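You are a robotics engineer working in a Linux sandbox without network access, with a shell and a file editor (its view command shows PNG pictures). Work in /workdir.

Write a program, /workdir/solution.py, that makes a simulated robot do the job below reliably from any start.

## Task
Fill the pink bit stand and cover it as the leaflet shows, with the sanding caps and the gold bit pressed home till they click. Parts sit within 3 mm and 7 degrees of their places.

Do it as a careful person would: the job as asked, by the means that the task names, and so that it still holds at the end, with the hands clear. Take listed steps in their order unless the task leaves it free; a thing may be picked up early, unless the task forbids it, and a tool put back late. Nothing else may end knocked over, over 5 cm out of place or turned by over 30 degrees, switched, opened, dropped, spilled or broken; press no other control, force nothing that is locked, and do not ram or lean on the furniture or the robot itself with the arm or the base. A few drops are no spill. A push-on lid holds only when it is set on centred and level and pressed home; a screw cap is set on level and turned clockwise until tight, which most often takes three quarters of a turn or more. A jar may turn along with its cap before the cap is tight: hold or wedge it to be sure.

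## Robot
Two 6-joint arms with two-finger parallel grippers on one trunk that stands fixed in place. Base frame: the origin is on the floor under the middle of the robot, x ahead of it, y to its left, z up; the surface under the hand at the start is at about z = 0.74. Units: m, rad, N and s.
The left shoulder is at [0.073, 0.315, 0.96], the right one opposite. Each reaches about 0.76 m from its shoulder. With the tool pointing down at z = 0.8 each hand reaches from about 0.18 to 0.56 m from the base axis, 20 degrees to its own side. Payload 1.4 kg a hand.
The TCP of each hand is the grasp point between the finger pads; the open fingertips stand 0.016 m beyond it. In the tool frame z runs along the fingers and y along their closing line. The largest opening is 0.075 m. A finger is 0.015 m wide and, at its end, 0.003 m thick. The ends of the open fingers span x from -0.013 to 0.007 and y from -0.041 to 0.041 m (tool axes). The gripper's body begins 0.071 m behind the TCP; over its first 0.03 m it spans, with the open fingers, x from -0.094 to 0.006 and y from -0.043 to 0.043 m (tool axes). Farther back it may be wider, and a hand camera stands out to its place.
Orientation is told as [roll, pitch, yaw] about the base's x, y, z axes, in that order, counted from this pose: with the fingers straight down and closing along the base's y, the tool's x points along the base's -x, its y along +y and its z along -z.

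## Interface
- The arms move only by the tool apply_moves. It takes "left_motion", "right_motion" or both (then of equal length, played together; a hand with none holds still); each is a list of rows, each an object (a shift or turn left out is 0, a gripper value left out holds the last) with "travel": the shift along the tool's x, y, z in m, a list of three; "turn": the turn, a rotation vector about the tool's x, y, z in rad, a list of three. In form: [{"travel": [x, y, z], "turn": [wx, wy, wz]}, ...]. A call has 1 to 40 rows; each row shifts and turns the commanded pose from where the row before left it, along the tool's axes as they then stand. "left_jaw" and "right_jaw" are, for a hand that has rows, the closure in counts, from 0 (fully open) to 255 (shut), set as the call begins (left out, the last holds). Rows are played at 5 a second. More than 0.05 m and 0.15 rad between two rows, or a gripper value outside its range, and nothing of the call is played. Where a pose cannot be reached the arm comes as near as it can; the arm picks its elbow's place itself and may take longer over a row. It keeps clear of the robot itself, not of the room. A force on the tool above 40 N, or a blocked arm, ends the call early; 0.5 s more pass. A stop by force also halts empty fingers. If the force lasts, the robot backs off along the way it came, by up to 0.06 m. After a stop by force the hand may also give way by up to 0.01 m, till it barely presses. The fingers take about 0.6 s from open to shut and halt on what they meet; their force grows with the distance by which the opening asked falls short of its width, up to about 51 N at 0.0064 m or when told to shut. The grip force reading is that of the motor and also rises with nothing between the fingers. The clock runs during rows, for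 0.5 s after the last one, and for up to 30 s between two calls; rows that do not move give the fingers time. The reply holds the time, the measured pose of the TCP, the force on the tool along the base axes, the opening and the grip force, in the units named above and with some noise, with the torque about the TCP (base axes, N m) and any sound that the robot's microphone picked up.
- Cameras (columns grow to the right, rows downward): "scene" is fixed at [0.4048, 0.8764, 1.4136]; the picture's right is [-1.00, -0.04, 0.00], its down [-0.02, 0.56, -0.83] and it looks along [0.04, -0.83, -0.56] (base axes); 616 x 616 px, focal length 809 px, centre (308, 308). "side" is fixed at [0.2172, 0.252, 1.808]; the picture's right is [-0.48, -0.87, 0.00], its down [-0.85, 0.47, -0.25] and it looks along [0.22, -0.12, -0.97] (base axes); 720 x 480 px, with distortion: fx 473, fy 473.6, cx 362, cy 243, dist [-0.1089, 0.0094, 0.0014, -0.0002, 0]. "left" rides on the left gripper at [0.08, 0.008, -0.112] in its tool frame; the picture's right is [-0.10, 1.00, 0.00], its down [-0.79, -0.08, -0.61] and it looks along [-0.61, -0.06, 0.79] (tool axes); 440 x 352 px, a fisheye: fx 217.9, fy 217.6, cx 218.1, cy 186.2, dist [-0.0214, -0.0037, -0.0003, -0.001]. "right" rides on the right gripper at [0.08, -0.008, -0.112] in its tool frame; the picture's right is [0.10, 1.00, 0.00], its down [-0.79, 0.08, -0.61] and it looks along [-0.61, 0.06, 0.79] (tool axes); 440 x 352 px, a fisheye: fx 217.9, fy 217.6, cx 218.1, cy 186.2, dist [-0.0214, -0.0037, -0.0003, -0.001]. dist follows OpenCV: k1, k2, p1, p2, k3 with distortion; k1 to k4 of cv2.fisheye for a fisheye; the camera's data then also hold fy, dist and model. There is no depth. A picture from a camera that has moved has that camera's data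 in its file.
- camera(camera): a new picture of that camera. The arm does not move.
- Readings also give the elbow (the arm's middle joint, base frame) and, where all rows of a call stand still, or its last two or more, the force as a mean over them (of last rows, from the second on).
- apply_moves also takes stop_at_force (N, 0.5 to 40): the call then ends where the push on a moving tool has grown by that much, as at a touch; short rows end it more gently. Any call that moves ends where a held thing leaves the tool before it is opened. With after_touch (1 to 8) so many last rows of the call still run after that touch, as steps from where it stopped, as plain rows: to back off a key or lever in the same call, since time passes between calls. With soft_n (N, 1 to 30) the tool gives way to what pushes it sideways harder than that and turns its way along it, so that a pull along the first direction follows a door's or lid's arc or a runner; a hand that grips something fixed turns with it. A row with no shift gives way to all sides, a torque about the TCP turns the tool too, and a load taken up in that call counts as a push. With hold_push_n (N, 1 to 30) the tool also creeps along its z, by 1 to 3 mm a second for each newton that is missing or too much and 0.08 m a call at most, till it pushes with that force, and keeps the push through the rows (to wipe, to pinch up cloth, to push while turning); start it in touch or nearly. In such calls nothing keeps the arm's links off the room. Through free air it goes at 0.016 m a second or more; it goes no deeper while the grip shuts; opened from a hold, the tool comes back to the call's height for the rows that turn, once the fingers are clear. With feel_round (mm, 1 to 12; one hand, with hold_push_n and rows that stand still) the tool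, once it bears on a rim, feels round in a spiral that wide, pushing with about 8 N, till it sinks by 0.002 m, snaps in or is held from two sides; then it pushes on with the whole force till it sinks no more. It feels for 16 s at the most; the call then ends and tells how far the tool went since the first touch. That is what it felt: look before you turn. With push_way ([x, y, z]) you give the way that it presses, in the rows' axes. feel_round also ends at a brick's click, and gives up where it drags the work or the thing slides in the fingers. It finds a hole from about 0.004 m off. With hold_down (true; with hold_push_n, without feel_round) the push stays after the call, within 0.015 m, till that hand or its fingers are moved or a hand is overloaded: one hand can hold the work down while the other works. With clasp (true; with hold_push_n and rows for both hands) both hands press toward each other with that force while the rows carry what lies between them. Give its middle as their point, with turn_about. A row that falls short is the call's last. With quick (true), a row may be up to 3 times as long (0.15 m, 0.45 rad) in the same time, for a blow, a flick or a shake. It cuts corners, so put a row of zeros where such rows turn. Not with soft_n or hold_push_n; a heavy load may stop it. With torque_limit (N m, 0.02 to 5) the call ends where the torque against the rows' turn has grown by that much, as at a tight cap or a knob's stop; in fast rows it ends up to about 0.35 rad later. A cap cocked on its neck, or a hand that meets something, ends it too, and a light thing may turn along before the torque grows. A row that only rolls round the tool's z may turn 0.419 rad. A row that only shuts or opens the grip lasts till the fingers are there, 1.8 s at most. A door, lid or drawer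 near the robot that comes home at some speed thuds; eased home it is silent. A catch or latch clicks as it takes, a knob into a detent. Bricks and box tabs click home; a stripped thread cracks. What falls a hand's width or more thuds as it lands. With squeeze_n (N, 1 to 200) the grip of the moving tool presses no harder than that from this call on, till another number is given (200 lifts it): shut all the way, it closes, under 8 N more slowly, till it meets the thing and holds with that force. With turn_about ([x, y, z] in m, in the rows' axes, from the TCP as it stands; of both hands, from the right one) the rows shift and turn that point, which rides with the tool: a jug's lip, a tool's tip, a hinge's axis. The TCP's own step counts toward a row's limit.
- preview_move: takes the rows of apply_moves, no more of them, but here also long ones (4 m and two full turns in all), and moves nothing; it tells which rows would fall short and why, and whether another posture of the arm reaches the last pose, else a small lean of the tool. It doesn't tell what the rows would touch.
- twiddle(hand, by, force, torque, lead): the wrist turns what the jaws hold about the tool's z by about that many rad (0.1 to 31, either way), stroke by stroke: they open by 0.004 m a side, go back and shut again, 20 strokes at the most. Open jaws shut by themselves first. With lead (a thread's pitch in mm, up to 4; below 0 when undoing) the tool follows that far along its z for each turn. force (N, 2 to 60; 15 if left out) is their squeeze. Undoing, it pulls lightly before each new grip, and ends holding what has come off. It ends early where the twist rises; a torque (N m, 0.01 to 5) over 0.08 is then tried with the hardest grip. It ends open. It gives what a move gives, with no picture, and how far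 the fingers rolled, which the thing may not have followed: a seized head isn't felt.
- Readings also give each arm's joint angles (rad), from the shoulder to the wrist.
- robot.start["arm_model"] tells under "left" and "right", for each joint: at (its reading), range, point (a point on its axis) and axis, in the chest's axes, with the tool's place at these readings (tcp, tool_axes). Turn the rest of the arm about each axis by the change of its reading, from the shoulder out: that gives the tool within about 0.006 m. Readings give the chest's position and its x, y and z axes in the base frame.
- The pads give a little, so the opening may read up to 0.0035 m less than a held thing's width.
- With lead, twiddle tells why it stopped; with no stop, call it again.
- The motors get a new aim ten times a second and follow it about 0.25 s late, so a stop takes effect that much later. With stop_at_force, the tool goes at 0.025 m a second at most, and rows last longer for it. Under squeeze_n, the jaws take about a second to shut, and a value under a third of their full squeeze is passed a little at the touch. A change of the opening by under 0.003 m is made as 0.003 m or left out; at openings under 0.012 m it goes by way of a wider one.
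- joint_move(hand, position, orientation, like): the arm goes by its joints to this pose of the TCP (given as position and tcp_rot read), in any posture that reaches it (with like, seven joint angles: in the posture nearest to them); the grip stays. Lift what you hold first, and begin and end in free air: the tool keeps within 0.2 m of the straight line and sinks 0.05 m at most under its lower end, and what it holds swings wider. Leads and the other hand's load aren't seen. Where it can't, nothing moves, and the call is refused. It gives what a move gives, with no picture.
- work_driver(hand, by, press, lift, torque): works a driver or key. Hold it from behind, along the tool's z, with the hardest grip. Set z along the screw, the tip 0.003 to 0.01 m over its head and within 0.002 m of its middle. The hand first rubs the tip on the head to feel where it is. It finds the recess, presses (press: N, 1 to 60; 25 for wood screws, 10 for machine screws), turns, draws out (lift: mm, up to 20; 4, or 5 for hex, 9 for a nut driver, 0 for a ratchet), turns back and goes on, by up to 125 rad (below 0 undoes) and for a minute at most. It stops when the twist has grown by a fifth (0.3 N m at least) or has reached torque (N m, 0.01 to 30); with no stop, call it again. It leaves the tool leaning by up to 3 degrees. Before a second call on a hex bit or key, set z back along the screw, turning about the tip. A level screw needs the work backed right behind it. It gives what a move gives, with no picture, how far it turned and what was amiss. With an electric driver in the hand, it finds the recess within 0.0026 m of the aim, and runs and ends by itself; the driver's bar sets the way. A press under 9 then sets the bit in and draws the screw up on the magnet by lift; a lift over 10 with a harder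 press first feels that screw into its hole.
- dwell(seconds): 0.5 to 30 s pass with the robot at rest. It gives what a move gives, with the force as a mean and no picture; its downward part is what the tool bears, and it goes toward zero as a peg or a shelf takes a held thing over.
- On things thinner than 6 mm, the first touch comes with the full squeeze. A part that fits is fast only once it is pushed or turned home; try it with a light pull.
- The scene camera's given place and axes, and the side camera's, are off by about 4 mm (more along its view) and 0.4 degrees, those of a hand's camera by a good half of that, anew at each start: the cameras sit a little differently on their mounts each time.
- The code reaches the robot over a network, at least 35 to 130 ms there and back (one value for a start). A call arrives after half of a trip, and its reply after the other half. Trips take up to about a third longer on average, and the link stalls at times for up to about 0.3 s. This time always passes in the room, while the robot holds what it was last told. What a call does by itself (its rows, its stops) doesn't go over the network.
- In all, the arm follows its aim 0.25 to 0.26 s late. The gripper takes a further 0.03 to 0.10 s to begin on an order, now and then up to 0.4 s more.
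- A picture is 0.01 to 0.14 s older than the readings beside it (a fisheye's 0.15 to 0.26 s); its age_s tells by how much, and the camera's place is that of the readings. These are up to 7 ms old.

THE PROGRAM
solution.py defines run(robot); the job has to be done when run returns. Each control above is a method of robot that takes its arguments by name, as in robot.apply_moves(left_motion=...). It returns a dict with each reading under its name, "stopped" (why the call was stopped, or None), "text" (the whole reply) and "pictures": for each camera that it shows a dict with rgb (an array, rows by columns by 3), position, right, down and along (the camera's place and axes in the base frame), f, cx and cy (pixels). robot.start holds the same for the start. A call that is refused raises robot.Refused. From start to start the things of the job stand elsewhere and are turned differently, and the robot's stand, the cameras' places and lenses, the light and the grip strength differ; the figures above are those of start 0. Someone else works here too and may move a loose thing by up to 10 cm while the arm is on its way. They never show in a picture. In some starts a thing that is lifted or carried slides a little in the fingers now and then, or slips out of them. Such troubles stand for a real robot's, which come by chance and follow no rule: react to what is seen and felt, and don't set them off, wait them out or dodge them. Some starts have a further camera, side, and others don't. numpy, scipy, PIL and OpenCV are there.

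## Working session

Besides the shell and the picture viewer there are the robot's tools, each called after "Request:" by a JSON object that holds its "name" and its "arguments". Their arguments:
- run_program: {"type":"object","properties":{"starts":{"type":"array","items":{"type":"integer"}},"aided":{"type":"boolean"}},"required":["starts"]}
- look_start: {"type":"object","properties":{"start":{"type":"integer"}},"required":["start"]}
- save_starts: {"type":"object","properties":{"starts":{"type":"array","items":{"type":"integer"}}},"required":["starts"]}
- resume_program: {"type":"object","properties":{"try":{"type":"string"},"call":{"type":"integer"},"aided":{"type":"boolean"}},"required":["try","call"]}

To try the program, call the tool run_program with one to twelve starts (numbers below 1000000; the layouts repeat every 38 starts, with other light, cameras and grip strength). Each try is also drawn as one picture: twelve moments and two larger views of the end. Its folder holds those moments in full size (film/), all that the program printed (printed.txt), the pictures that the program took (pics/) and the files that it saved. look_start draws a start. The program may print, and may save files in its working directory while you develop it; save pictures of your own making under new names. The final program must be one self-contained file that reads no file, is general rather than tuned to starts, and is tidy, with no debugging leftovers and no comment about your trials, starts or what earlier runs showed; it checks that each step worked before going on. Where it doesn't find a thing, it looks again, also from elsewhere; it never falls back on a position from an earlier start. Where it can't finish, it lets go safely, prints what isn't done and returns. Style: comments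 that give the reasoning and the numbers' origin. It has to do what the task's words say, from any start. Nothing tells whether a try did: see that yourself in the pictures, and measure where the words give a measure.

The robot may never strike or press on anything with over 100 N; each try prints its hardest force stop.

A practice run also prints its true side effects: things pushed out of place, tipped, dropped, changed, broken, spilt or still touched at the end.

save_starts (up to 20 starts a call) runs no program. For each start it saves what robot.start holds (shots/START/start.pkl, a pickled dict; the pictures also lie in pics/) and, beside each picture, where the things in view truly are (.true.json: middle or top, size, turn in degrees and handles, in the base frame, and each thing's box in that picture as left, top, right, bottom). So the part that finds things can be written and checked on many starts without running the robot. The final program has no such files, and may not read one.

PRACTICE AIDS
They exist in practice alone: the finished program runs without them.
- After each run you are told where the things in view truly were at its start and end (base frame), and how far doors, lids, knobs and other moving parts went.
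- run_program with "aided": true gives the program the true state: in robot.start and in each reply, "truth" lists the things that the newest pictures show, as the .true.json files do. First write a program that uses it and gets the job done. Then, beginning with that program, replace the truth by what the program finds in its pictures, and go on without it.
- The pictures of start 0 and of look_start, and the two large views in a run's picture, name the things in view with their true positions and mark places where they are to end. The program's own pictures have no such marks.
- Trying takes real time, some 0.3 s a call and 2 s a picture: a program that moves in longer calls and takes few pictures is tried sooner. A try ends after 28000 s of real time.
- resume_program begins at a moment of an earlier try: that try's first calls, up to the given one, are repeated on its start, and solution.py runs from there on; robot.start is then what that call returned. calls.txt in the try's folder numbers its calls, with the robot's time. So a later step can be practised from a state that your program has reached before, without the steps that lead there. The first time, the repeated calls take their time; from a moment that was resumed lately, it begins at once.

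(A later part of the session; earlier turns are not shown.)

```bash
cd /workdir; cat src/f_rig.py src/i_gauge.py
```

```text
from e_room import *


# ---------------------------------------------------------------- moving and looking

class Setback(Exception):
    """A step did not work; the job takes stock and tries again."""


def attempt(action, *args):
    """Do something; returns whether it worked."""
    try:
        action(*args)
        return True
    except Setback as setback:
        print("Setback:", setback)
        DEV.log("!!!!! SETBACK", setback)  #DEV
        return False


def persist(action, *args):
    return any(attempt(action, *args) for _ in range(3))


NO_LOAD = np.zeros((0, 4))
# Out at the side, where a hand is in nobody's way.
PARKED = {hand: placed(tool_axes(side * 10 * DEG, 20 * DEG), np.array([0.27, side * 0.45, 0.96]))
          for hand, side in (("left", 1), ("right", -1))}
SAG = 0.035                        # in free air a hand is never this far from its command
TRAVEL_ROOM = 0.02                 # the tool cuts corners by about this much at full speed


def hand_clouds(pose, opening):
    """A hand as convex pieces: each finger in two (its flare is hollow), then the boxes."""
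    points = hand_points(opening)
    fingers, boxes = points[:-27 * len(HAND_BOXES)], points[-27 * len(HAND_BOXES):]
    pieces = [fingers[(side * fingers[:, 1] > 0) & part]
              for side in (-1, 1) for part in (fingers[:, 2] > -0.034, fingers[:, 2] < -0.03)]
    return [carry(pose, p) for p in pieces + np.split(boxes, len(HAND_BOXES))]


def ball_cloud(balls):
    corners = unit(np.array(np.meshgrid(*[(-1, 0, 1)] * 3)).reshape(3, -1).T)
    return (balls[:, None, :3] + balls[:, None, 3:] * corners).reshape(-1, 3)


class Rig:
    """Both arms. Poses are true ones, in the world's frame; only the rows go by the motors' readings."""

    def __init__(self, robot):
        self.robot, self.reply = robot, robot.start
        self.tracker = Tracker()
        self.arms = self.tracker.arms
        self.aim = {hand: reading_pose(self.reply, hand) for hand in HANDS}     # what is commanded
        self.q = {hand: self.arms[hand].read_angles(self.aim[hand]) for hand in HANDS}
        self.gain = {hand: np.ones(3) for hand in HANDS}
        self.clicks = 0                    # how many have been heard
        for hand in HANDS:
            self.arms[hand].mount = inverse(self.aim[hand]) @ View(hand, robot.start["pictures"][hand]).told
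        self.tracker.apply(0)

    def pose(self, hand):
        return self.arms[hand].pose(self.q[hand])

    def opening(self, hand):
        return max(round(self.reply[hand + "_opening"], 4), 1e-4)

    def play(self, hand, postures, hold=1, jaw=None, **options):
        """Command the postures, one to a row, and stay at the last one for some more rows."""
        arm = self.arms[hand]
        poses = [arm.read_pose(limited(q, arm.read_angles(self.aim[hand]))) for q in postures]
        poses += (poses or [self.aim[hand]])[-1:] * hold
        if jaw is not None:
            options[hand + "_jaw"] = int(round(255 * (1 - min(jaw / WIDE_OPEN, 1))))
        for first in range(0, len(poses), 40):
            chain = [self.aim[hand]] + poses[first:first + 40]
            steps = [twist(inverse(a) @ b) for a, b in zip(chain, chain[1:])]
            rows = [{"travel": s[:3].tolist(), "turn": s[3:].tolist()} for s in steps]
            try:
                self.reply = self.robot.apply_moves(**{hand + "_motion": rows}, **options)
            except self.robot.Refused as refusal:
                raise Setback(f"a move was refused: {refusal}")
            self.aim[hand] = chain[-1]
            self.clicks += sum(line.startswith("heard") and ("snap" in line or "click" in line)
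                               for line in self.reply["text"].splitlines())
            for h in HANDS:
                q = self.arms[h].read_angles(reading_pose(self.reply, h))
                self.tracker.joints_turned(h, q - self.q[h])
                self.q[h] = q
            trouble = self.reply["stopped"] or ("out of reach" in self.reply["text"] and "out of reach")
            if trouble:                      # the robot then goes on from where it is; a stop holds both arms
                for h in HANDS if self.reply["stopped"] else [hand]:
                    self.aim[h] = reading_pose(self.reply, h)
                if len(postures) or self.reply["stopped"]:
                    raise Setback(f"the {hand} arm stopped: {trouble}")

    def push(self, hand):
        """The upward force on the tool; the joints' friction is in it."""
        return self.reply[hand + "_contact_force"][2]

    def jaws(self, hand, opening, **options):
        self.play(hand, [], hold=3, jaw=opening, **options)

    def grasp(self, hand, force):
        """Shut the jaws and return how wide they stay. The jolt of their first touch may stop the call."""
        persist(lambda: self.play(hand, [], hold=6, jaw=0, squeeze_n=force))
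        return self.opening(hand)

    def follow(self, hand, path, pace=0.04, **options):
        """Play a finely drawn path, slowly at both ends. What the command is ahead of the arm (its
        sag and friction) is kept, so that the tool does not jump at the start."""
        arm = self.arms[hand]
        path = path + arm.read_angles(self.aim[hand]) - self.q[hand]
        poses = arm.read_pose(path)
        # A row may hold 0.05 m and 0.15 rad, so a radian counts as a third of a metre.
        way = np.cumsum([0] + [max(d, a / 3) for d, a in map(gap, poses, poses[1:])])
        marks = [0]
        while marks[-1] < way[-1] or len(marks) < 2:
            marks.append(marks[-1] + min(pace, 0.01 + 0.8 * marks[-1], 0.005 + 0.6 * (way[-1] - marks[-1])))
        self.play(hand, np.stack([np.interp(marks[1:], way, joint) for joint in path.T], 1), **options)

    def straight(self, hand, start, goal):
        """Postures along the straight line between two poses."""
        d, a = gap(start, goal)
        steps = np.linspace(0, 1, int(max(d / 0.01, a / 0.05)) + 2)
        return self.arms[hand].angles(np.array([blend(start, goal, t) for t in steps]))

    def move(self, hand, step, pace=0.02, **options):
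        """Shift the tool in a straight line. It keeps the orientation that the soft wrist gives it."""
        path = self.straight(hand, self.pose(hand), shifted(self.pose(hand), step))
        if leeway(path).min() < min(leeway(path[0]), 0.02) - 0.02:
            raise Setback("a straight move is out of reach")
        self.follow(hand, path, pace, **options)

    def bring(self, hand, origin, goal, pace=0.02):
        """Take a point of the tool straight to a place."""
        self.move(hand, goal - carry(self.pose(hand), origin), pace)

    def rise(self, hand, height):
        """Go straight up, as far as the arm can."""
        path = self.straight(hand, self.pose(hand), shifted(self.pose(hand), UP * height))
        free = leeway(path) > min(leeway(path[0]), 0.04) - 0.02
        self.follow(hand, path[:np.cumprod(free).sum()], 0.02)

    def settle(self, hand, origin, goal, within=0.7 * MM, tries=4):
        """Correct until a point of the tool is at the goal; returns what is still missing. Friction
        leaves some 0.6 mm at random after each move, so a full correction would only chase that."""
        for left in range(tries, -1, -1):
            miss = goal - carry(self.pose(hand), origin)
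            if norm(miss) < within or not left:
                return miss
            step = 0.8 * miss * min(1, 0.012 / norm(miss))
            self.play(hand, [self.arms[hand].read_angles(shifted(self.aim[hand], step))], hold=0)

    def align(self, hand, goal, origin):
        """Go to a pose nearby, correcting the tool's turn as well as the place of a point of it."""
        for _ in range(4):
            self.follow(hand, self.straight(hand, self.pose(hand), goal), 0.015, hold=0)
            if gap(self.pose(hand), goal)[1] < 0.25 * DEG:
                break
        self.settle(hand, origin, carry(goal, origin), 0.5 * MM)

    def room_for(self, hand, postures, room, opening, load=NO_LOAD):
        """Least distance of the hand and its load (balls in the tool's frame) from anything."""
        poses = self.arms[hand].pose(postures)
        other = arm_balls(self.arms[OTHER[hand]], self.q[OTHER[hand]])
        least = [room.clearance(poses, opening), height_of_hand(poses, opening),
                 ball_gap(arm_balls(self.arms[hand], postures), other)]
        if len(load):
            centres = carry_all(poses, load[:, :3])
            least.append((np.minimum(room.distance(centres), centres[..., 2] - TABLE) - load[:, 3]).min(1))
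        return np.min(least, 0)

    def travel(self, hand, goal, room, load=NO_LOAD, jaw=None):
        """Go to a pose by the joints: directly if that is clear, else over the top or by the side."""
        arm, ends = self.arms[hand], (self.pose(hand), goal)
        opening = round(max(self.opening(hand), jaw or 0), 3)
        DEV.aim(self, hand)  #DEV
        if gap(self.aim[hand], arm.read_pose(self.q[hand]))[0] > SAG:         # the record of the command is amiss
            self.aim[hand] = arm.read_pose(self.q[hand])
        routes = []
        for via in ([], [arm.angles(PARKED[hand])]):
            for lift in (0, 0.03, 0.06, 0.1, 0.15):
                lines = (self.straight(hand, M, shifted(M, UP * np.clip(0.98 - M[2, 3], 0, lift))) for M in ends)
                # Where the wrist can bend no further the tool swings out, and still gains height.
                up, down = (limited(line, line[0]) for line in lines)
                corners = [up[-1], *via, down[-1]]
                legs = [np.linspace(a, b, int(np.abs(b - a).max() / 0.04) + 2) for a, b in zip(corners, corners[1:])]
                path = np.concatenate([up, *legs, down[::-1]])
                clear = self.room_for(hand, path, room, opening, load)
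                way = np.r_[0, np.cumsum(norm(np.diff(arm.pose(path)[:, :3, 3], axis=0)))]
                wanted = np.minimum(np.minimum(clear[0] + way / 4, clear[-1] + (way[-1] - way) / 4), TRAVEL_ROOM)
                wanted[:len(up) - 1], wanted[len(path) - len(down) + 1:] = wanted[0], wanted[-1]
                routes.append(((clear - wanted).min() - 0.02 * len(via), path))
                if (clear - wanted).min() > -2 * MM:
                    return self.follow(hand, path, jaw=jaw, hold=2)
        short, path = max(routes, key=lambda route: route[0])
        if short < -0.8 * TRAVEL_ROOM:
            raise Setback("no clear way for the " + hand + " hand")
        self.follow(hand, path, pace=0.02, jaw=jaw, hold=2)

    def viewpoints(self, hand, target, room, distances):
        """Clear poses from which a hand's camera sees a point above its fingers: (poses, sight lines)."""
        arm = self.arms[hand]
        azimuth, tilt, distance = (a.ravel() for a in np.meshgrid(
            bearing(hand, target) + np.arange(-120, 121, 15) * DEG, np.arange(-35, 61, 12) * DEG, distances))
        # The nearer the point, the higher in the picture it has to be for the fingers to pass over it.
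        rise = np.interp(distance, (0.13, 0.2), (36 * DEG, 22 * DEG))
        sight = np.stack([0 * rise, -np.sin(rise), np.cos(rise)], 1) * distance[:, None] @ arm.true_mount[:3, :3].T
        turns = tool_axes(azimuth, tilt)
        sight = np.einsum("nij,nj->ni", turns[:, :3, :3], sight)
        poses = placed(turns, target - sight, arm.true_mount[:3, 3])
        q = arm.angles(poses)
        # With the elbow nearly straight, the joints' friction reads as a force that can stop a move.
        good = (leeway(q) > 0.12) & (q[:, 2] > LOW_LIMIT[2] + 0.33) & (poses[:, 0, 3] > 0.2)
        good[good] = self.room_for(hand, q[good], room, round(self.opening(hand), 3)) > 0.022
        return poses[good], sight[good]

    def picture(self, hand):
        """A picture of a hand's camera, less its own fingers."""
        view = View(hand, self.robot.camera(camera=hand)["pictures"][hand])
        if self.opening(hand) > WIDE_OPEN - MM:
            self.tracker.see_fingers(view, hand, self.q[hand])
        view.pose = self.tracker.camera(hand, self.q[hand])
        view = view.without(hand_clouds(self.pose(hand), self.opening(hand))[:6], 1)
        self.gain[hand] = view.balance(self.gain[hand])
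        return view

    def look(self, hand, marks, covers=()):
        """Take a picture and learn from the landmarks in it. covers are clouds of things that hide them."""
        view, other = self.picture(hand), OTHER[hand]
        links = arm_balls(self.arms[other], self.q[other])[:6]
        view = view.without(hand_clouds(self.pose(other), self.opening(other)) + [ball_cloud(links)], 4)
        bare = view.without(covers, 2)
        marks = sorted(marks, key=lambda name: -self.tracker.prominence(bare, name))
        view.marks = [name for name in marks if self.tracker.follow(bare, hand, self.q[hand], name)]
        view.pose = self.tracker.camera(hand, self.q[hand])
        return view
from h_plan import *


# ---------------------------------------------------------------- a part in the fingers
# The pads centre a part between them, but where it sits along and across them, and at what slant,
# only a look from the side tells. One hand shows it to the other over the bare end of the table.

GAUGE_POINT = np.array([0.29, 0, 0.92])
# The fingers' side view (mm, x and z in the tool's frame), a mean over many such pictures.
STRAIGHT_SIDE = np.array([(6.5, 8), (6.5, -30)]) * MM
FLARE_SIDE = np.array([(-14.0, 6), (-16, 4), (-23, -4), (-30, -12), (-37.6, -20)]) * MM
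STEEL = unit([-1, 0, 1])           # metal may be darker or brighter than the wood, but is never as red


def gauge_poses(arms, hand, room):
    """Poses of the hand that shows and the hand that looks, whose camera sights along the closing line.
    Of some places those come first at which it has bare wood behind the part."""
    side = 1 if hand == "left" else -1
    showing = placed(tool_axes(0, 35 * DEG, -side * 50 * DEG), GAUGE_POINT, (0.008, 0, 0.014))
    back = showing[:3, 1] * np.sign(showing[2, 1])
    looking = placed(tool_axes(-side * 30 * DEG, -32 * DEG, side * 35 * DEG), GAUGE_POINT + 0.125 * back,
                     arms[OTHER[hand]].true_mount[:3, 3])
    shifts = grid([0, -0.012], np.arange(-0.12, 0.13, 0.04), 0).reshape(-1, 3)
    sight = GAUGE_POINT + shifts[:, None] - np.arange(0.1, 0.3, 0.02)[:, None] * back
    worth = np.minimum(room.distance(sight).min(1), 0.07) - 0.1 * norm(shifts)
    return [(shifted(showing, shift), shifted(looking, shift)) for shift in shifts[np.argsort(-worth)[:3]]]


def finger_sides(eye, opening):
    """Outline of both fingers from the side: at each height, the outermost of their four edges. The
    weights see the wood behind them, but hardly the grey ribs on them."""
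    edges = []
    for corners, outward in ((STRAIGHT_SIDE, EX), (FLARE_SIDE, -EX)):
        z = np.linspace(corners[0, 1], corners[-1, 1], 21)
        x, y = np.interp(-z, -corners[:, 1], corners[:, 0]), opening / 2 + np.interp(z, FINGER_Z, FINGER_THICK)
        four = np.array([np.stack([x, v + 0 * z, z], 1) for v in (-y, -opening / 2, opening / 2, y)])
        tangent = unit(np.gradient(four[1], axis=0))
        normal = unit(cross(tangent, four[1] - eye))
        normal *= np.sign(normal @ outward)[:, None]
        outermost = np.sum(unit(four - eye) * normal, -1).argmax(0)
        edges.append(Edges(four[outermost, np.arange(len(z))], tangent, normal, unit([-1, 0, 0.6])))
    return Edges(*Edges.join(edges).fields()[:4])


def part_sides(part, eye):
    """Outline of a part (in its own frame, as is the eye) that is seen from the side, against wood."""
    sideways = unit(cross(UP, eye))
    nearward = cross(sideways, UP)
    steel = part.heights < part.profile[0, 0]
    colour = np.array(PALETTE[part.colour], float)
    weight = np.where(steel[:, None], STEEL, tint(colour, WOOD) if part.colour == "gold" else unit(colour - WOOD))
    slope = np.gradient(part.radii, part.heights)
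    even = np.abs(slope) < 0.7
    edges = [Edges(part.heights[:, None] * UP + side * part.radii[:, None] * sideways,
                   unit(UP + side * slope[:, None] * sideways), side * sideways, weight).only(even) for side in (-1, 1)]
    # Of the foot's circle the half shows that lies outermost as the eye sees it.
    c = np.linspace(-0.6, 0.6, 9)[:, None]
    foot = part.radii[0] * (c * sideways - np.sign(eye[2]) * np.sqrt(1 - c * c) * -nearward)
    return Edges.join([Edges(*Edges.join(edges).fields()[:4]), Edges(foot, sideways, -UP, weight[0])])


def side_view(view, tool, opening):
    """The other hand's picture less the fingers, with its pose in their frame; None if they are not found."""
    view = view.seen_from(tool)
    fingers = finger_sides(view.eye, opening)
    shift, _ = best_shift(view, fingers, 36)
    middle = fingers.point.mean(0)
    first = view.rays(view.project(middle) + shift) * norm(middle - view.eye) + view.eye - middle
    spread = np.diag([5 * MM, 3 * MM, 5 * MM, 0.012, 0.03, 0.012]) ** 2
    motion, _, agreeing = register(view, fingers, spread, np.r_[first, 0, 0, 0], 5)
    if agreeing.mean() < 0.55:
        return None
    view = view.seen_from(motion).without(hand_clouds(np.eye(4), opening)[:4], 2)
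    view.shared = {}
    return view


def rounding(view, cap, held):
    """By how much the corners of the end that is taken for a cap's foot are cut off: under 1 mm of
    blur at the square open end, over 1.6 mm at the closed one."""
    local = view.seen_from(held)
    cells = grid(np.arange(-2.5 * MM, 4 * MM, 0.1 * MM), np.linspace(-1, 1, 161) * (cap.radius + 2 * MM), 0)
    uv = local.project(cells[..., :1] * UP + cells[..., 1:2] * unit(cross(UP, local.eye)))
    green = local.read(uv, how=cv2.INTER_CUBIC)[..., 1]
    inside = cells[green <= (np.median(green[0]) + np.median(green[-15:, 40:-40])) / 2] @ np.array([1, 1j, 0])
    # How far it reaches to one side, a corner, the end, a corner and the other side, for some slants.
    reach = (inside[:, None, None] / np.exp(1j * DEG * (np.arange(-12, 13)[:, None] + np.arange(90, 271, 45)))).real
    return np.min(reach.max(0) @ np.array([0.354, -0.5, 0.707, -0.5, 0.354]))


def gauge(view, part, expected):
    """How much of a held part's outline is found in a side view, and its frame in the tool's frame.
    It may have slid, swung about the middle of the grip, or been taken the other way round."""
    flip = frame(rot(EY * np.pi), UP * 2 * part.middle)
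    pivot, tries = np.array([0, 0, 0.008]), []
    for start, doubt in [(expected, 0)] + [(expected @ flip, 20)] * part.is_bit:
        for swing in np.arange(-42, 43, 3) * DEG:
            M = frame(rot(EY * swing), pivot) @ frame(None, -pivot) @ start
            local = view.seen_from(M)
            shift, votes = best_shift(local, part_sides(part, local.eye), 14)
            ray = view.rays(view.project(M[:3, 3]) + shift)
            tries.append((votes - 6 * abs(swing) - doubt, frame(M[:3, :3], view.eye - ray * view.eye[1] / ray[1])))
    M = max(tries, key=lambda t: t[0])[1]
    local = view.seen_from(M)
    edges = part_sides(part, local.eye)
    in_plane = np.kron(np.eye(2), M[:3, :3].T) * [1.5 * MM, 1e-5, 1.5 * MM, 1e-4, 0.06, 1e-4]
    motion, _, agreeing = register(local, edges, in_plane @ in_plane.T, reach=5)
    seen, M = local.shows(local.project(carry(motion, edges.point))).sum(), M @ motion
    return agreeing.sum() / (seen + 3), M @ flip if part.is_cap and rounding(view, part, M) > 1.3 * MM else M
```

```bash
cd /workdir; cat src/j_scene.py
```

```text
from i_gauge import *


# ---------------------------------------------------------------- what is where

LANDMARK_BOXES = {"tray": TRAY_BOXES, "stand": STAND_BOXES + [CUP_BOX], "plate": [PLATE_BOX, HOLDER_BOX],
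                  "cover": [COVER_BOX, KNOB_BOX]}
LEAFLET = Box((-0.006, -0.228, -0.1), (0.3, 0.228, 0.31), None, frame(rot(EY * 32 * DEG)))
# The robot keeps its hands off its own plinth and shoulders; this is that reach, plus 15 mm.
OWN_BODY = [Box((-1, -0.46, 0), (0.195, 0.46, 0.885)), Box((-1, -0.38, 0), (0.12, 0.38, 1.3))]
# Until a thing is found, the hands keep out of all the room in which it may be. The tops are 30 mm
# over the things', as the arms are not yet learnt then.
UNSEEN = {"tray": Box((0.3, -0.1, 0), (0.8, 0.6, 0.82)), "stand": Box((0.3, -0.4, 0), (0.8, 0.3, 0.82)),
          "plate": Box((0.45, -0.5, 0), (0.8, -0.05, 0.88)), "cover": Box((0.3, -0.55, 0), (0.8, -0.05, 0.85))}
FAR_SIDE = Box((0, -0.7, -0.1), (0.3, 0.7, 0.4), None, flat_frame(0.615, 0, 0) @ LEAFLET.M)
FAIR_FIT = 0.3                     # true parts score some 0.6 to 1, shadows and prints less


def best_pose(part, patches, seed, starts):
    """Fit a part from a wide search and from some likely poses; then try it the other way round."""
    tries = [Fit(part, patches, centre, axis, 1.5 * MM, 0.2) for centre, axis in starts]
    if seed is not None:
        tries.append(Fit(part, patches, seed, UP, 3 * MM, 2))
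    best = max(tries, key=lambda fit: fit.score)
    flipped = Fit(part, patches, best.centre, -best.axis, 1.5 * MM, 0.25)
    return max(best, flipped, key=lambda fit: fit.score)


def find_parts(views, boxes, parts, low, high, taken, ghosts):
    """Poses for parts of one colour between two corners, as {part: fit}. taken are balls that other
    parts fill; ghosts are places where the fingers found nothing."""
    colour = parts[0].colour
    seeds = [p.centre for p in parts if p.centre is not None]
    peaks = colour_peaks(views, boxes, colour, low, high, 9 if colour == "mandrel" else len(parts) + 2)
    for score, peak in peaks:
        if score > 0.3 * peaks[0][0] and all(norm(peak - seed) > 7 * MM for seed in seeds):
            seeds.append(peak)
    places = []
    for seed in seeds:
        patches, fits = Patches(views, seed, colour, boxes, taken), {}
        for part in sorted(parts, key=lambda p: "medium" not in p.name):
            # Standing on end is so narrow a niche that a wide search may pass it by.
            starts = [(seed, UP)] + [(f.centre, f.axis) for f in fits.values()][:1]
            starts += [(p.centre, p.axis) for p in parts if p.centre is seed]
            fits[part] = fit = best_pose(part, patches, seed if part.is_cap or not fits else None, starts)
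            fit.merit -= 0.12 * sum(norm(fit.centre - ghost) < 8 * MM for ghost in ghosts)
            if fit.merit < FAIR_FIT - 0.12:
                break
        places.append(fits)
    kept = []
    for fits in sorted(places, key=lambda fits: -max(f.merit for f in fits.values())):
        best = max(fits.values(), key=lambda f: f.merit)
        if best.merit > FAIR_FIT and np.all(norm(taken[:, :3] - best.centre) > taken[:, 3] + 2 * MM):
            kept.append(fits)
            taken = np.r_[taken, [np.r_[best.centre, 6 * MM]]]
    merit = np.array([[fits[p].merit if p in fits else 0 for fits in kept] for p in parts]).reshape(len(parts), -1)
    merit[merit < FAIR_FIT - 0.05] = 0
    return {parts[i]: kept[j][parts[i]] for i, j in zip(*linear_sum_assignment(-merit)) if merit[i, j] > 0}


def nose_edges(top, eye):
    """The handpiece's nose: its rim and its hole, the foot and the sides of its neck, and the cone below."""
    toward, ring = unit((eye - top) * (1, 1, 0)), circle(16)
    rings = ((5.8, 0, ring), (3.1, 0, ring[::2]), (5.8, 14, ring[ring @ toward > 0.3]))
    edges = [Edges(top + (r * c - depth * UP) * MM, cross(UP, c), c, LIGHT) for r, depth, c in rings]
    for side in (cross(UP, toward), cross(toward, UP)):
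        for a, b in ((5.8 * side - 2 * UP, 5.8 * side - 13 * UP), (7 * side - 15 * UP, 9 * side - 26 * UP)):
            edges.append(Edges(top + np.linspace(a, b, 6) * MM, unit(b - a), side, LIGHT))
    return Edges.join(edges)


def nose_scores(view, top, shifts):
    """How well the nose shows when shifted: 0.15 to 0.45 where it is, and under 0.1 elsewhere. The steel
    mirrors the room, so an edge counts whichever side is darker; the top face is of one even grey."""
    image = cv2.GaussianBlur(np.log(view.rgb + 20), (0, 0), 0.7)
    moved = (view.project(top + shifts) - view.project(top[None]))[:, None]
    uv, normal = nose_edges(top, view.eye).in_picture(view)
    over, along = (norm(view.read(uv + moved + 0.8 * way, image) - view.read(uv + moved - 0.8 * way, image))
                   for way in (normal, normal[:, ::-1] * (1, -1)))
    face = view.read(view.project(top + 4.5 * MM * circle(12)) + moved, image)
    uneven = np.minimum(norm(face - np.median(face, 1, keepdims=True)), 0.3).mean(1)
    return np.mean((over - along) / (over + along + 0.08) * view.shows(uv + moved), 1) - uneven


def find_collet(views, guess, reach):
    """The middle of the handpiece's top, or None. Its height is known twice as well as the rest, which
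    settles what a single view leaves open."""
    if not views:
        return None
    axes = np.array(across(unit(guess - views[0].eye)))
    axes = np.linalg.solve(axes * (4, 4, 1) @ axes.T, axes * (4, 4, 1))
    found = guess
    for step, half in ((0.6 * MM, reach), (0.2 * MM, 0.8 * MM)):
        steps = np.arange(-half, half + step / 2, step)
        heights = steps[np.abs(steps) < 3 * MM] if len(views) > 1 else 0
        shifts = np.stack(np.meshgrid(steps, steps, heights), -1).reshape(-1, 3)
        shifts = shifts if len(views) > 1 else shifts[:, :2] @ axes
        scores = np.mean([nose_scores(view, found, shifts) for view in views], 0)
        found = found + shifts[np.argmax(scores - ((found + shifts - guess) / (0.04, 0.04, 0.02)) ** 2 @ np.ones(3))]
    DEV.log("collet", len(views), round(scores.max(), 2), (found - guess) / MM)  #DEV
    return found if scores.max() > 0.11 else None


CLOSE, WIDE = (0.15, 0.18, 0.22), (0.25, 0.29, 0.33)       # distances to look from
SPOTS = grid([0.3, 0.45, 0.6], np.arange(-0.45, 0.5, 0.18), TABLE + 0.01).reshape(-1, 3)     # views that span the table
USUAL = {"tray": (0.48, 0.2), "stand": (0.47, 0), "plate": (0.54, -0.28), "cover": (0.48, -0.3)}   # where to look first
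HAZE = Box((0.33, -0.7, 0), (0.9, 0.7, TABLE + 0.025))     # a hand that only looks stays over whatever may lie there


class Scene:
    """What is known of the things on the table, and the looking that keeps it true."""

    def __init__(self, rig):
        self.rig, self.tracker, self.parts = rig, rig.tracker, make_parts()
        self.seats = {}                    # for each part that is in its place, its frame in the stand's
        self.loads = dict.fromkeys(HANDS, NO_LOAD)
        self.ghosts = []
        self.leaflet = FAR_SIDE
        self.surveyed = None               # where the tray was when all round it was last looked over
        self.marks = ("stand",)            # the landmarks that tell where the stand is

    def boxes(self, *but):
        return [box.at(self.tracker.body(name)) for name in self.tracker.anchor if name not in but
                for box in LANDMARK_BOXES[name]]

    def balls(self, *but):
        return np.concatenate([NO_LOAD] + [p.balls() for p in self.parts.values()
                                           if p.centre is not None and p not in but])

    def fixed(self, *but):
        boxes = self.boxes(*but)
        unseen = [box for name, box in UNSEEN.items() if name not in self.tracker.anchor or
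                  name == "tray" and self.surveyed is None]
        return Room(boxes + unseen + OWN_BODY + [self.leaflet], map(box_balls, boxes))

    def loose(self, *but):
        return Room([], [self.balls(*but)])

    def room(self, *but):
        return Room(self.fixed(*but).boxes, [self.balls(*but)])

    def stow(self, hand):
        """Park a hand. If the other is in its way, that one goes first."""
        def park(hand):
            if gap(self.rig.pose(hand), PARKED[hand])[0] > 0.04:
                self.rig.travel(hand, PARKED[hand], self.room(), self.loads[hand])

        if not attempt(park, hand):
            park(OTHER[hand])
            park(hand)

    def look(self, hand, marks=("tray", "stand")):
        covers = [ball_cloud(balls) for p in self.parts.values() if p.centre is not None
                  for balls in np.split(p.balls(), [4] if p.is_bit else [])]       # head and shank apart
        covers += [carry(self.rig.pose(h), ball_cloud(load)) for h, load in self.loads.items() if 0 < len(load) < 20]
        view = self.rig.look(hand, marks, covers)
        for name, seat in self.seats.items():
            self.parts[name].put(self.tracker.body("stand") @ seat)
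        if "plate" in view.marks and self.parts["handpiece"].last is None and "handpiece" not in self.seats:
            self.parts["handpiece"].put(self.tracker.body("plate") @ frame(None, HOLDER))
        DEV.view(view, self)  #DEV
        return view

    def sight_tray(self, hand, guess):
        """The tray's frame while it is pulled at, and whether it showed. It need not lie flat then, so
        nothing is learnt from it."""
        view = self.look(hand, ())
        local = view.seen_from(guess)
        edges = tray_edges(local.eye)
        if local.shows(local.project(edges.point)).sum() >= 25:
            for spread in (0.5 * IN_HAND, 2 * IN_HAND):
                match = Match(local, edges, np.diag(spread ** 2))
                DEV.log("   tray share", match.share, match.support)  #DEV
                if match.share > 0.33:
                    return view.pose @ match.seen, True
        return guess, False

    def scan(self, target, count, distances=CLOSE, marks=("tray", "stand"), hand=None, steep=52 * DEG, jaw=0.004):
        """Pictures of a point from some clear, near and unlike places."""
        rig = self.rig
        hand = hand or ("left" if target[1] > 0 else "right")
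        if not len(self.loads[OTHER[hand]]):
            self.stow(OTHER[hand])
        room = self.room()
        room.boxes.append(HAZE)
        poses, sight = rig.viewpoints(hand, target, room, distances)
        if not len(poses):
            poses, sight = rig.viewpoints(hand, target, room, WIDE)
        if not len(poses):
            return []
        lines = target - sight[:, None] * np.geomspace(0.08, 0.6, 10)[:, None]
        hidden = np.any(self.room("cover").near(target, 0.2).distance(lines) < MM, 1)
        way, postures = unit(sight), rig.arms[hand].angles(poses)
        worth = (-1.2 * np.log(norm(sight)) - 0.7 * hidden - 0.7 * np.abs(np.arcsin(-way[:, 2]) - steep)
                 + 0.15 * RANDOM.random(len(poses)))
        views, novelty = [], np.ones(len(poses))
        for _ in range(count + 3):
            i = np.argmax(worth + 1.3 * novelty - 0.08 * np.abs(postures - rig.q[hand]).max(1))
            novelty = np.minimum(novelty, angle(way, way[i]))
            if attempt(rig.travel, hand, poses[i], room, NO_LOAD, jaw):
                views.append(self.look(hand, marks))
            if len(views) == count:
                break
        return views

    def spots(self, near):
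        return SPOTS[np.argsort(norm(SPOTS[:, :2] - near[:2]))]

    def find_landmark(self, name, hand=None, **options):
        """Two pictures of a landmark from afar, at first where it was or usually is, then anywhere."""
        first = self.tracker.body(name)[:3, 3] if name in self.tracker.anchor else np.r_[USUAL[name], TABLE]
        marks = [m for m in LANDMARKS if m == name or m in ("tray", *self.marks) and m in self.tracker.anchor]
        for spot in [first, first, *self.spots(first)]:
            views = self.scan(spot, 2, WIDE, marks, hand if spot is first else None, 60 * DEG, **options)
            if any(name in view.marks for view in views):
                return views
        raise Setback("the " + name + " is not to be seen")

    def survey(self):
        """Find everything. The first pictures are taken with open jaws, which place the cameras."""
        for hand in HANDS:
            self.stow(hand)
        views = self.find_landmark("tray", "left", jaw=WIDE_OPEN) + self.find_landmark("stand", "left", jaw=WIDE_OPEN)
        others = [view for name in ("stand", "plate", "cover") for view in self.find_landmark(name, "right", jaw=WIDE_OPEN)]
        edge = find_leaflet(views + others)
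        self.leaflet = FAR_SIDE if edge is None else LEAFLET.at(edge)
        self.survey_parts(views)

    def survey_parts(self, views=()):
        """The parts are in the tray or spilt round it."""
        middle = self.tracker.body("tray")[:3, 3] + UP * 0.015
        views = [*views, *self.scan(middle, 6, (0.18, 0.2, 0.23), hand="left")]
        self.update([view for view in views if "tray" in view.marks], middle, 0.19)
        self.surveyed = self.tracker.body("tray")

    def update(self, views, centre, reach, wanted=None):
        """Take in what some views show within reach of a point. The rings have the bits' colours."""
        views = [view.without([carry(self.tracker.body("stand"), hole + 0.009 * circle(12))
                               for hole in HOLES.values()], 0) for view in views]
        boxes = self.boxes("cover")
        low, high = np.r_[centre[:2] - reach, TABLE + 3 * MM], np.r_[centre[:2] + reach, TABLE + 0.06]
        for colour in COLOURS[BACKGROUNDS:]:
            group = [p for p in self.parts.values() if p.colour == colour and p.name not in self.seats
                     and (p.centre is None or norm((p.centre - centre)[:2]) < reach - 0.01)]
            doubtful = [p for p in group if p.centre is None or p is wanted or not self.unmoved(p, views, boxes)]
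            if doubtful:
                found = find_parts(views, boxes, group, low, high, self.balls(*group), self.ghosts)
                for part in group:
                    if part in found:
                        part.take_fit(found[part].centre, found[part].axis, boxes)
                        DEV.fit(part, found[part], self)  #DEV
                    elif part.centre is not None:
                        DEV.log("lost", part.name)  #DEV
                        part.lose(part.centre)

    def unmoved(self, part, views, boxes):
        fit = Fit(part, Patches(views, part.centre, part.colour, boxes, NO_LOAD), part.centre, part.axis, MM, 0.05)
        return fit.visible < 0.4 or fit.merit > FAIR_FIT + 0.1 and norm(fit.centre - part.centre) < 2.5 * MM

    def locate(self, part):
        """Look afresh at a part and its neighbours; search the table if it is not where it was."""
        near = next(p for p in (part.centre, part.last, self.tracker.body("tray")[:3, 3]) if p is not None)
        for spot in [near, near, *self.spots(near)]:
            if part.centre is None:
                self.update(self.scan(spot, 4 if spot is near else 3, (0.2, 0.23, 0.26)), spot, 0.15)
            if part.centre is not None:
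                views = self.scan(part.centre, 3)
                by_tray = part.axis[2] > 0.6 or norm(part.centre - self.tracker.body("tray")[:3, 3]) < 0.11
                if by_tray and not any("tray" in view.marks for view in views):
                    self.find_landmark("tray")
                self.update(views, part.centre, 0.06, part)
            if not alike(self.surveyed, self.tracker.body("tray")):        # and so has what was in it
                self.survey_parts()
                continue
            if part.centre is not None:
                return
        raise Setback("the " + part.name + " is not to be found")

    def locate_collet(self, mark, top, hand="right"):
        """The middle of the handpiece's top, which is near a point in a landmark's frame."""
        marks = self.marks if mark == "stand" else ("tray", "stand", "plate")
        for again in (False, True):
            if again:
                self.find_landmark(mark, hand)
            views = self.scan(carry(self.tracker.body(mark), top), 3, CLOSE, marks, hand, 45 * DEG)
            found = find_collet(views, carry(self.tracker.body(mark), top), 9 * MM)
            if found is not None:
                return found
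        raise Setback("the handpiece's top is not to be seen")

    def recheck(self, part, hand):
        """From over a part, just before the hand goes down: by how much it lies off, as this hand sees it."""
        view = self.look(hand)
        if part.colour not in PALETTE:
            return np.zeros(3)
        patches = Patches([view], part.centre, part.colour, self.boxes("cover"), NO_LOAD)
        if not patches.views:
            return np.zeros(3)
        steps = np.arange(-4, 4.1, 0.4) * MM
        shifts = grid(steps, steps, 0).reshape(-1, 3)
        head, _, visible = patches.judge(part, part.centre + shifts, np.tile(part.axis, (len(shifts), 1)))
        quality = head / (visible + 0.05) + 0.3
        i = np.argmax(quality - (norm(shifts) / (10 * MM)) ** 2)
        DEV.log("recheck", round(quality[i], 2), round(visible[i] / patches.weight[0], 2), shifts[i] / MM, view.marks)  #DEV
        if visible[i] < 0.6 * patches.weight[0]:
            return np.zeros(3)
        if quality[i] < 0.12:
            raise Setback("the " + part.name + " is no longer where it was")
        return 0.7 * shifts[i] * (quality[i] > FAIR_FIT)

    def seat_error(self, part, seat, views, within):
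        """How far a part is from a seat in the stand (its frame there), or None if it is not about."""
        goal = self.tracker.body("stand") @ seat
        centre, boxes = carry(goal, UP * part.middle), self.boxes("cover")
        patches = Patches(views, centre, part.colour, boxes, NO_LOAD)
        fit = max((Fit(part, patches, centre + UP * h, UP, 0.3 * within, 0.06) for h in (0, 5 * MM)), key=lambda f: f.score)
        DEV.log("seat", part.name, round(fit.merit, 2), round(fit.quality, 2), round(fit.visible, 2), (fit.centre - centre) / MM, round(angle(fit.axis, UP) / DEG))  #DEV
        if fit.quality > FAIR_FIT and norm((fit.centre - centre)[:2]) < within and fit.axis[2] > 0.9:
            return fit.centre - centre
```

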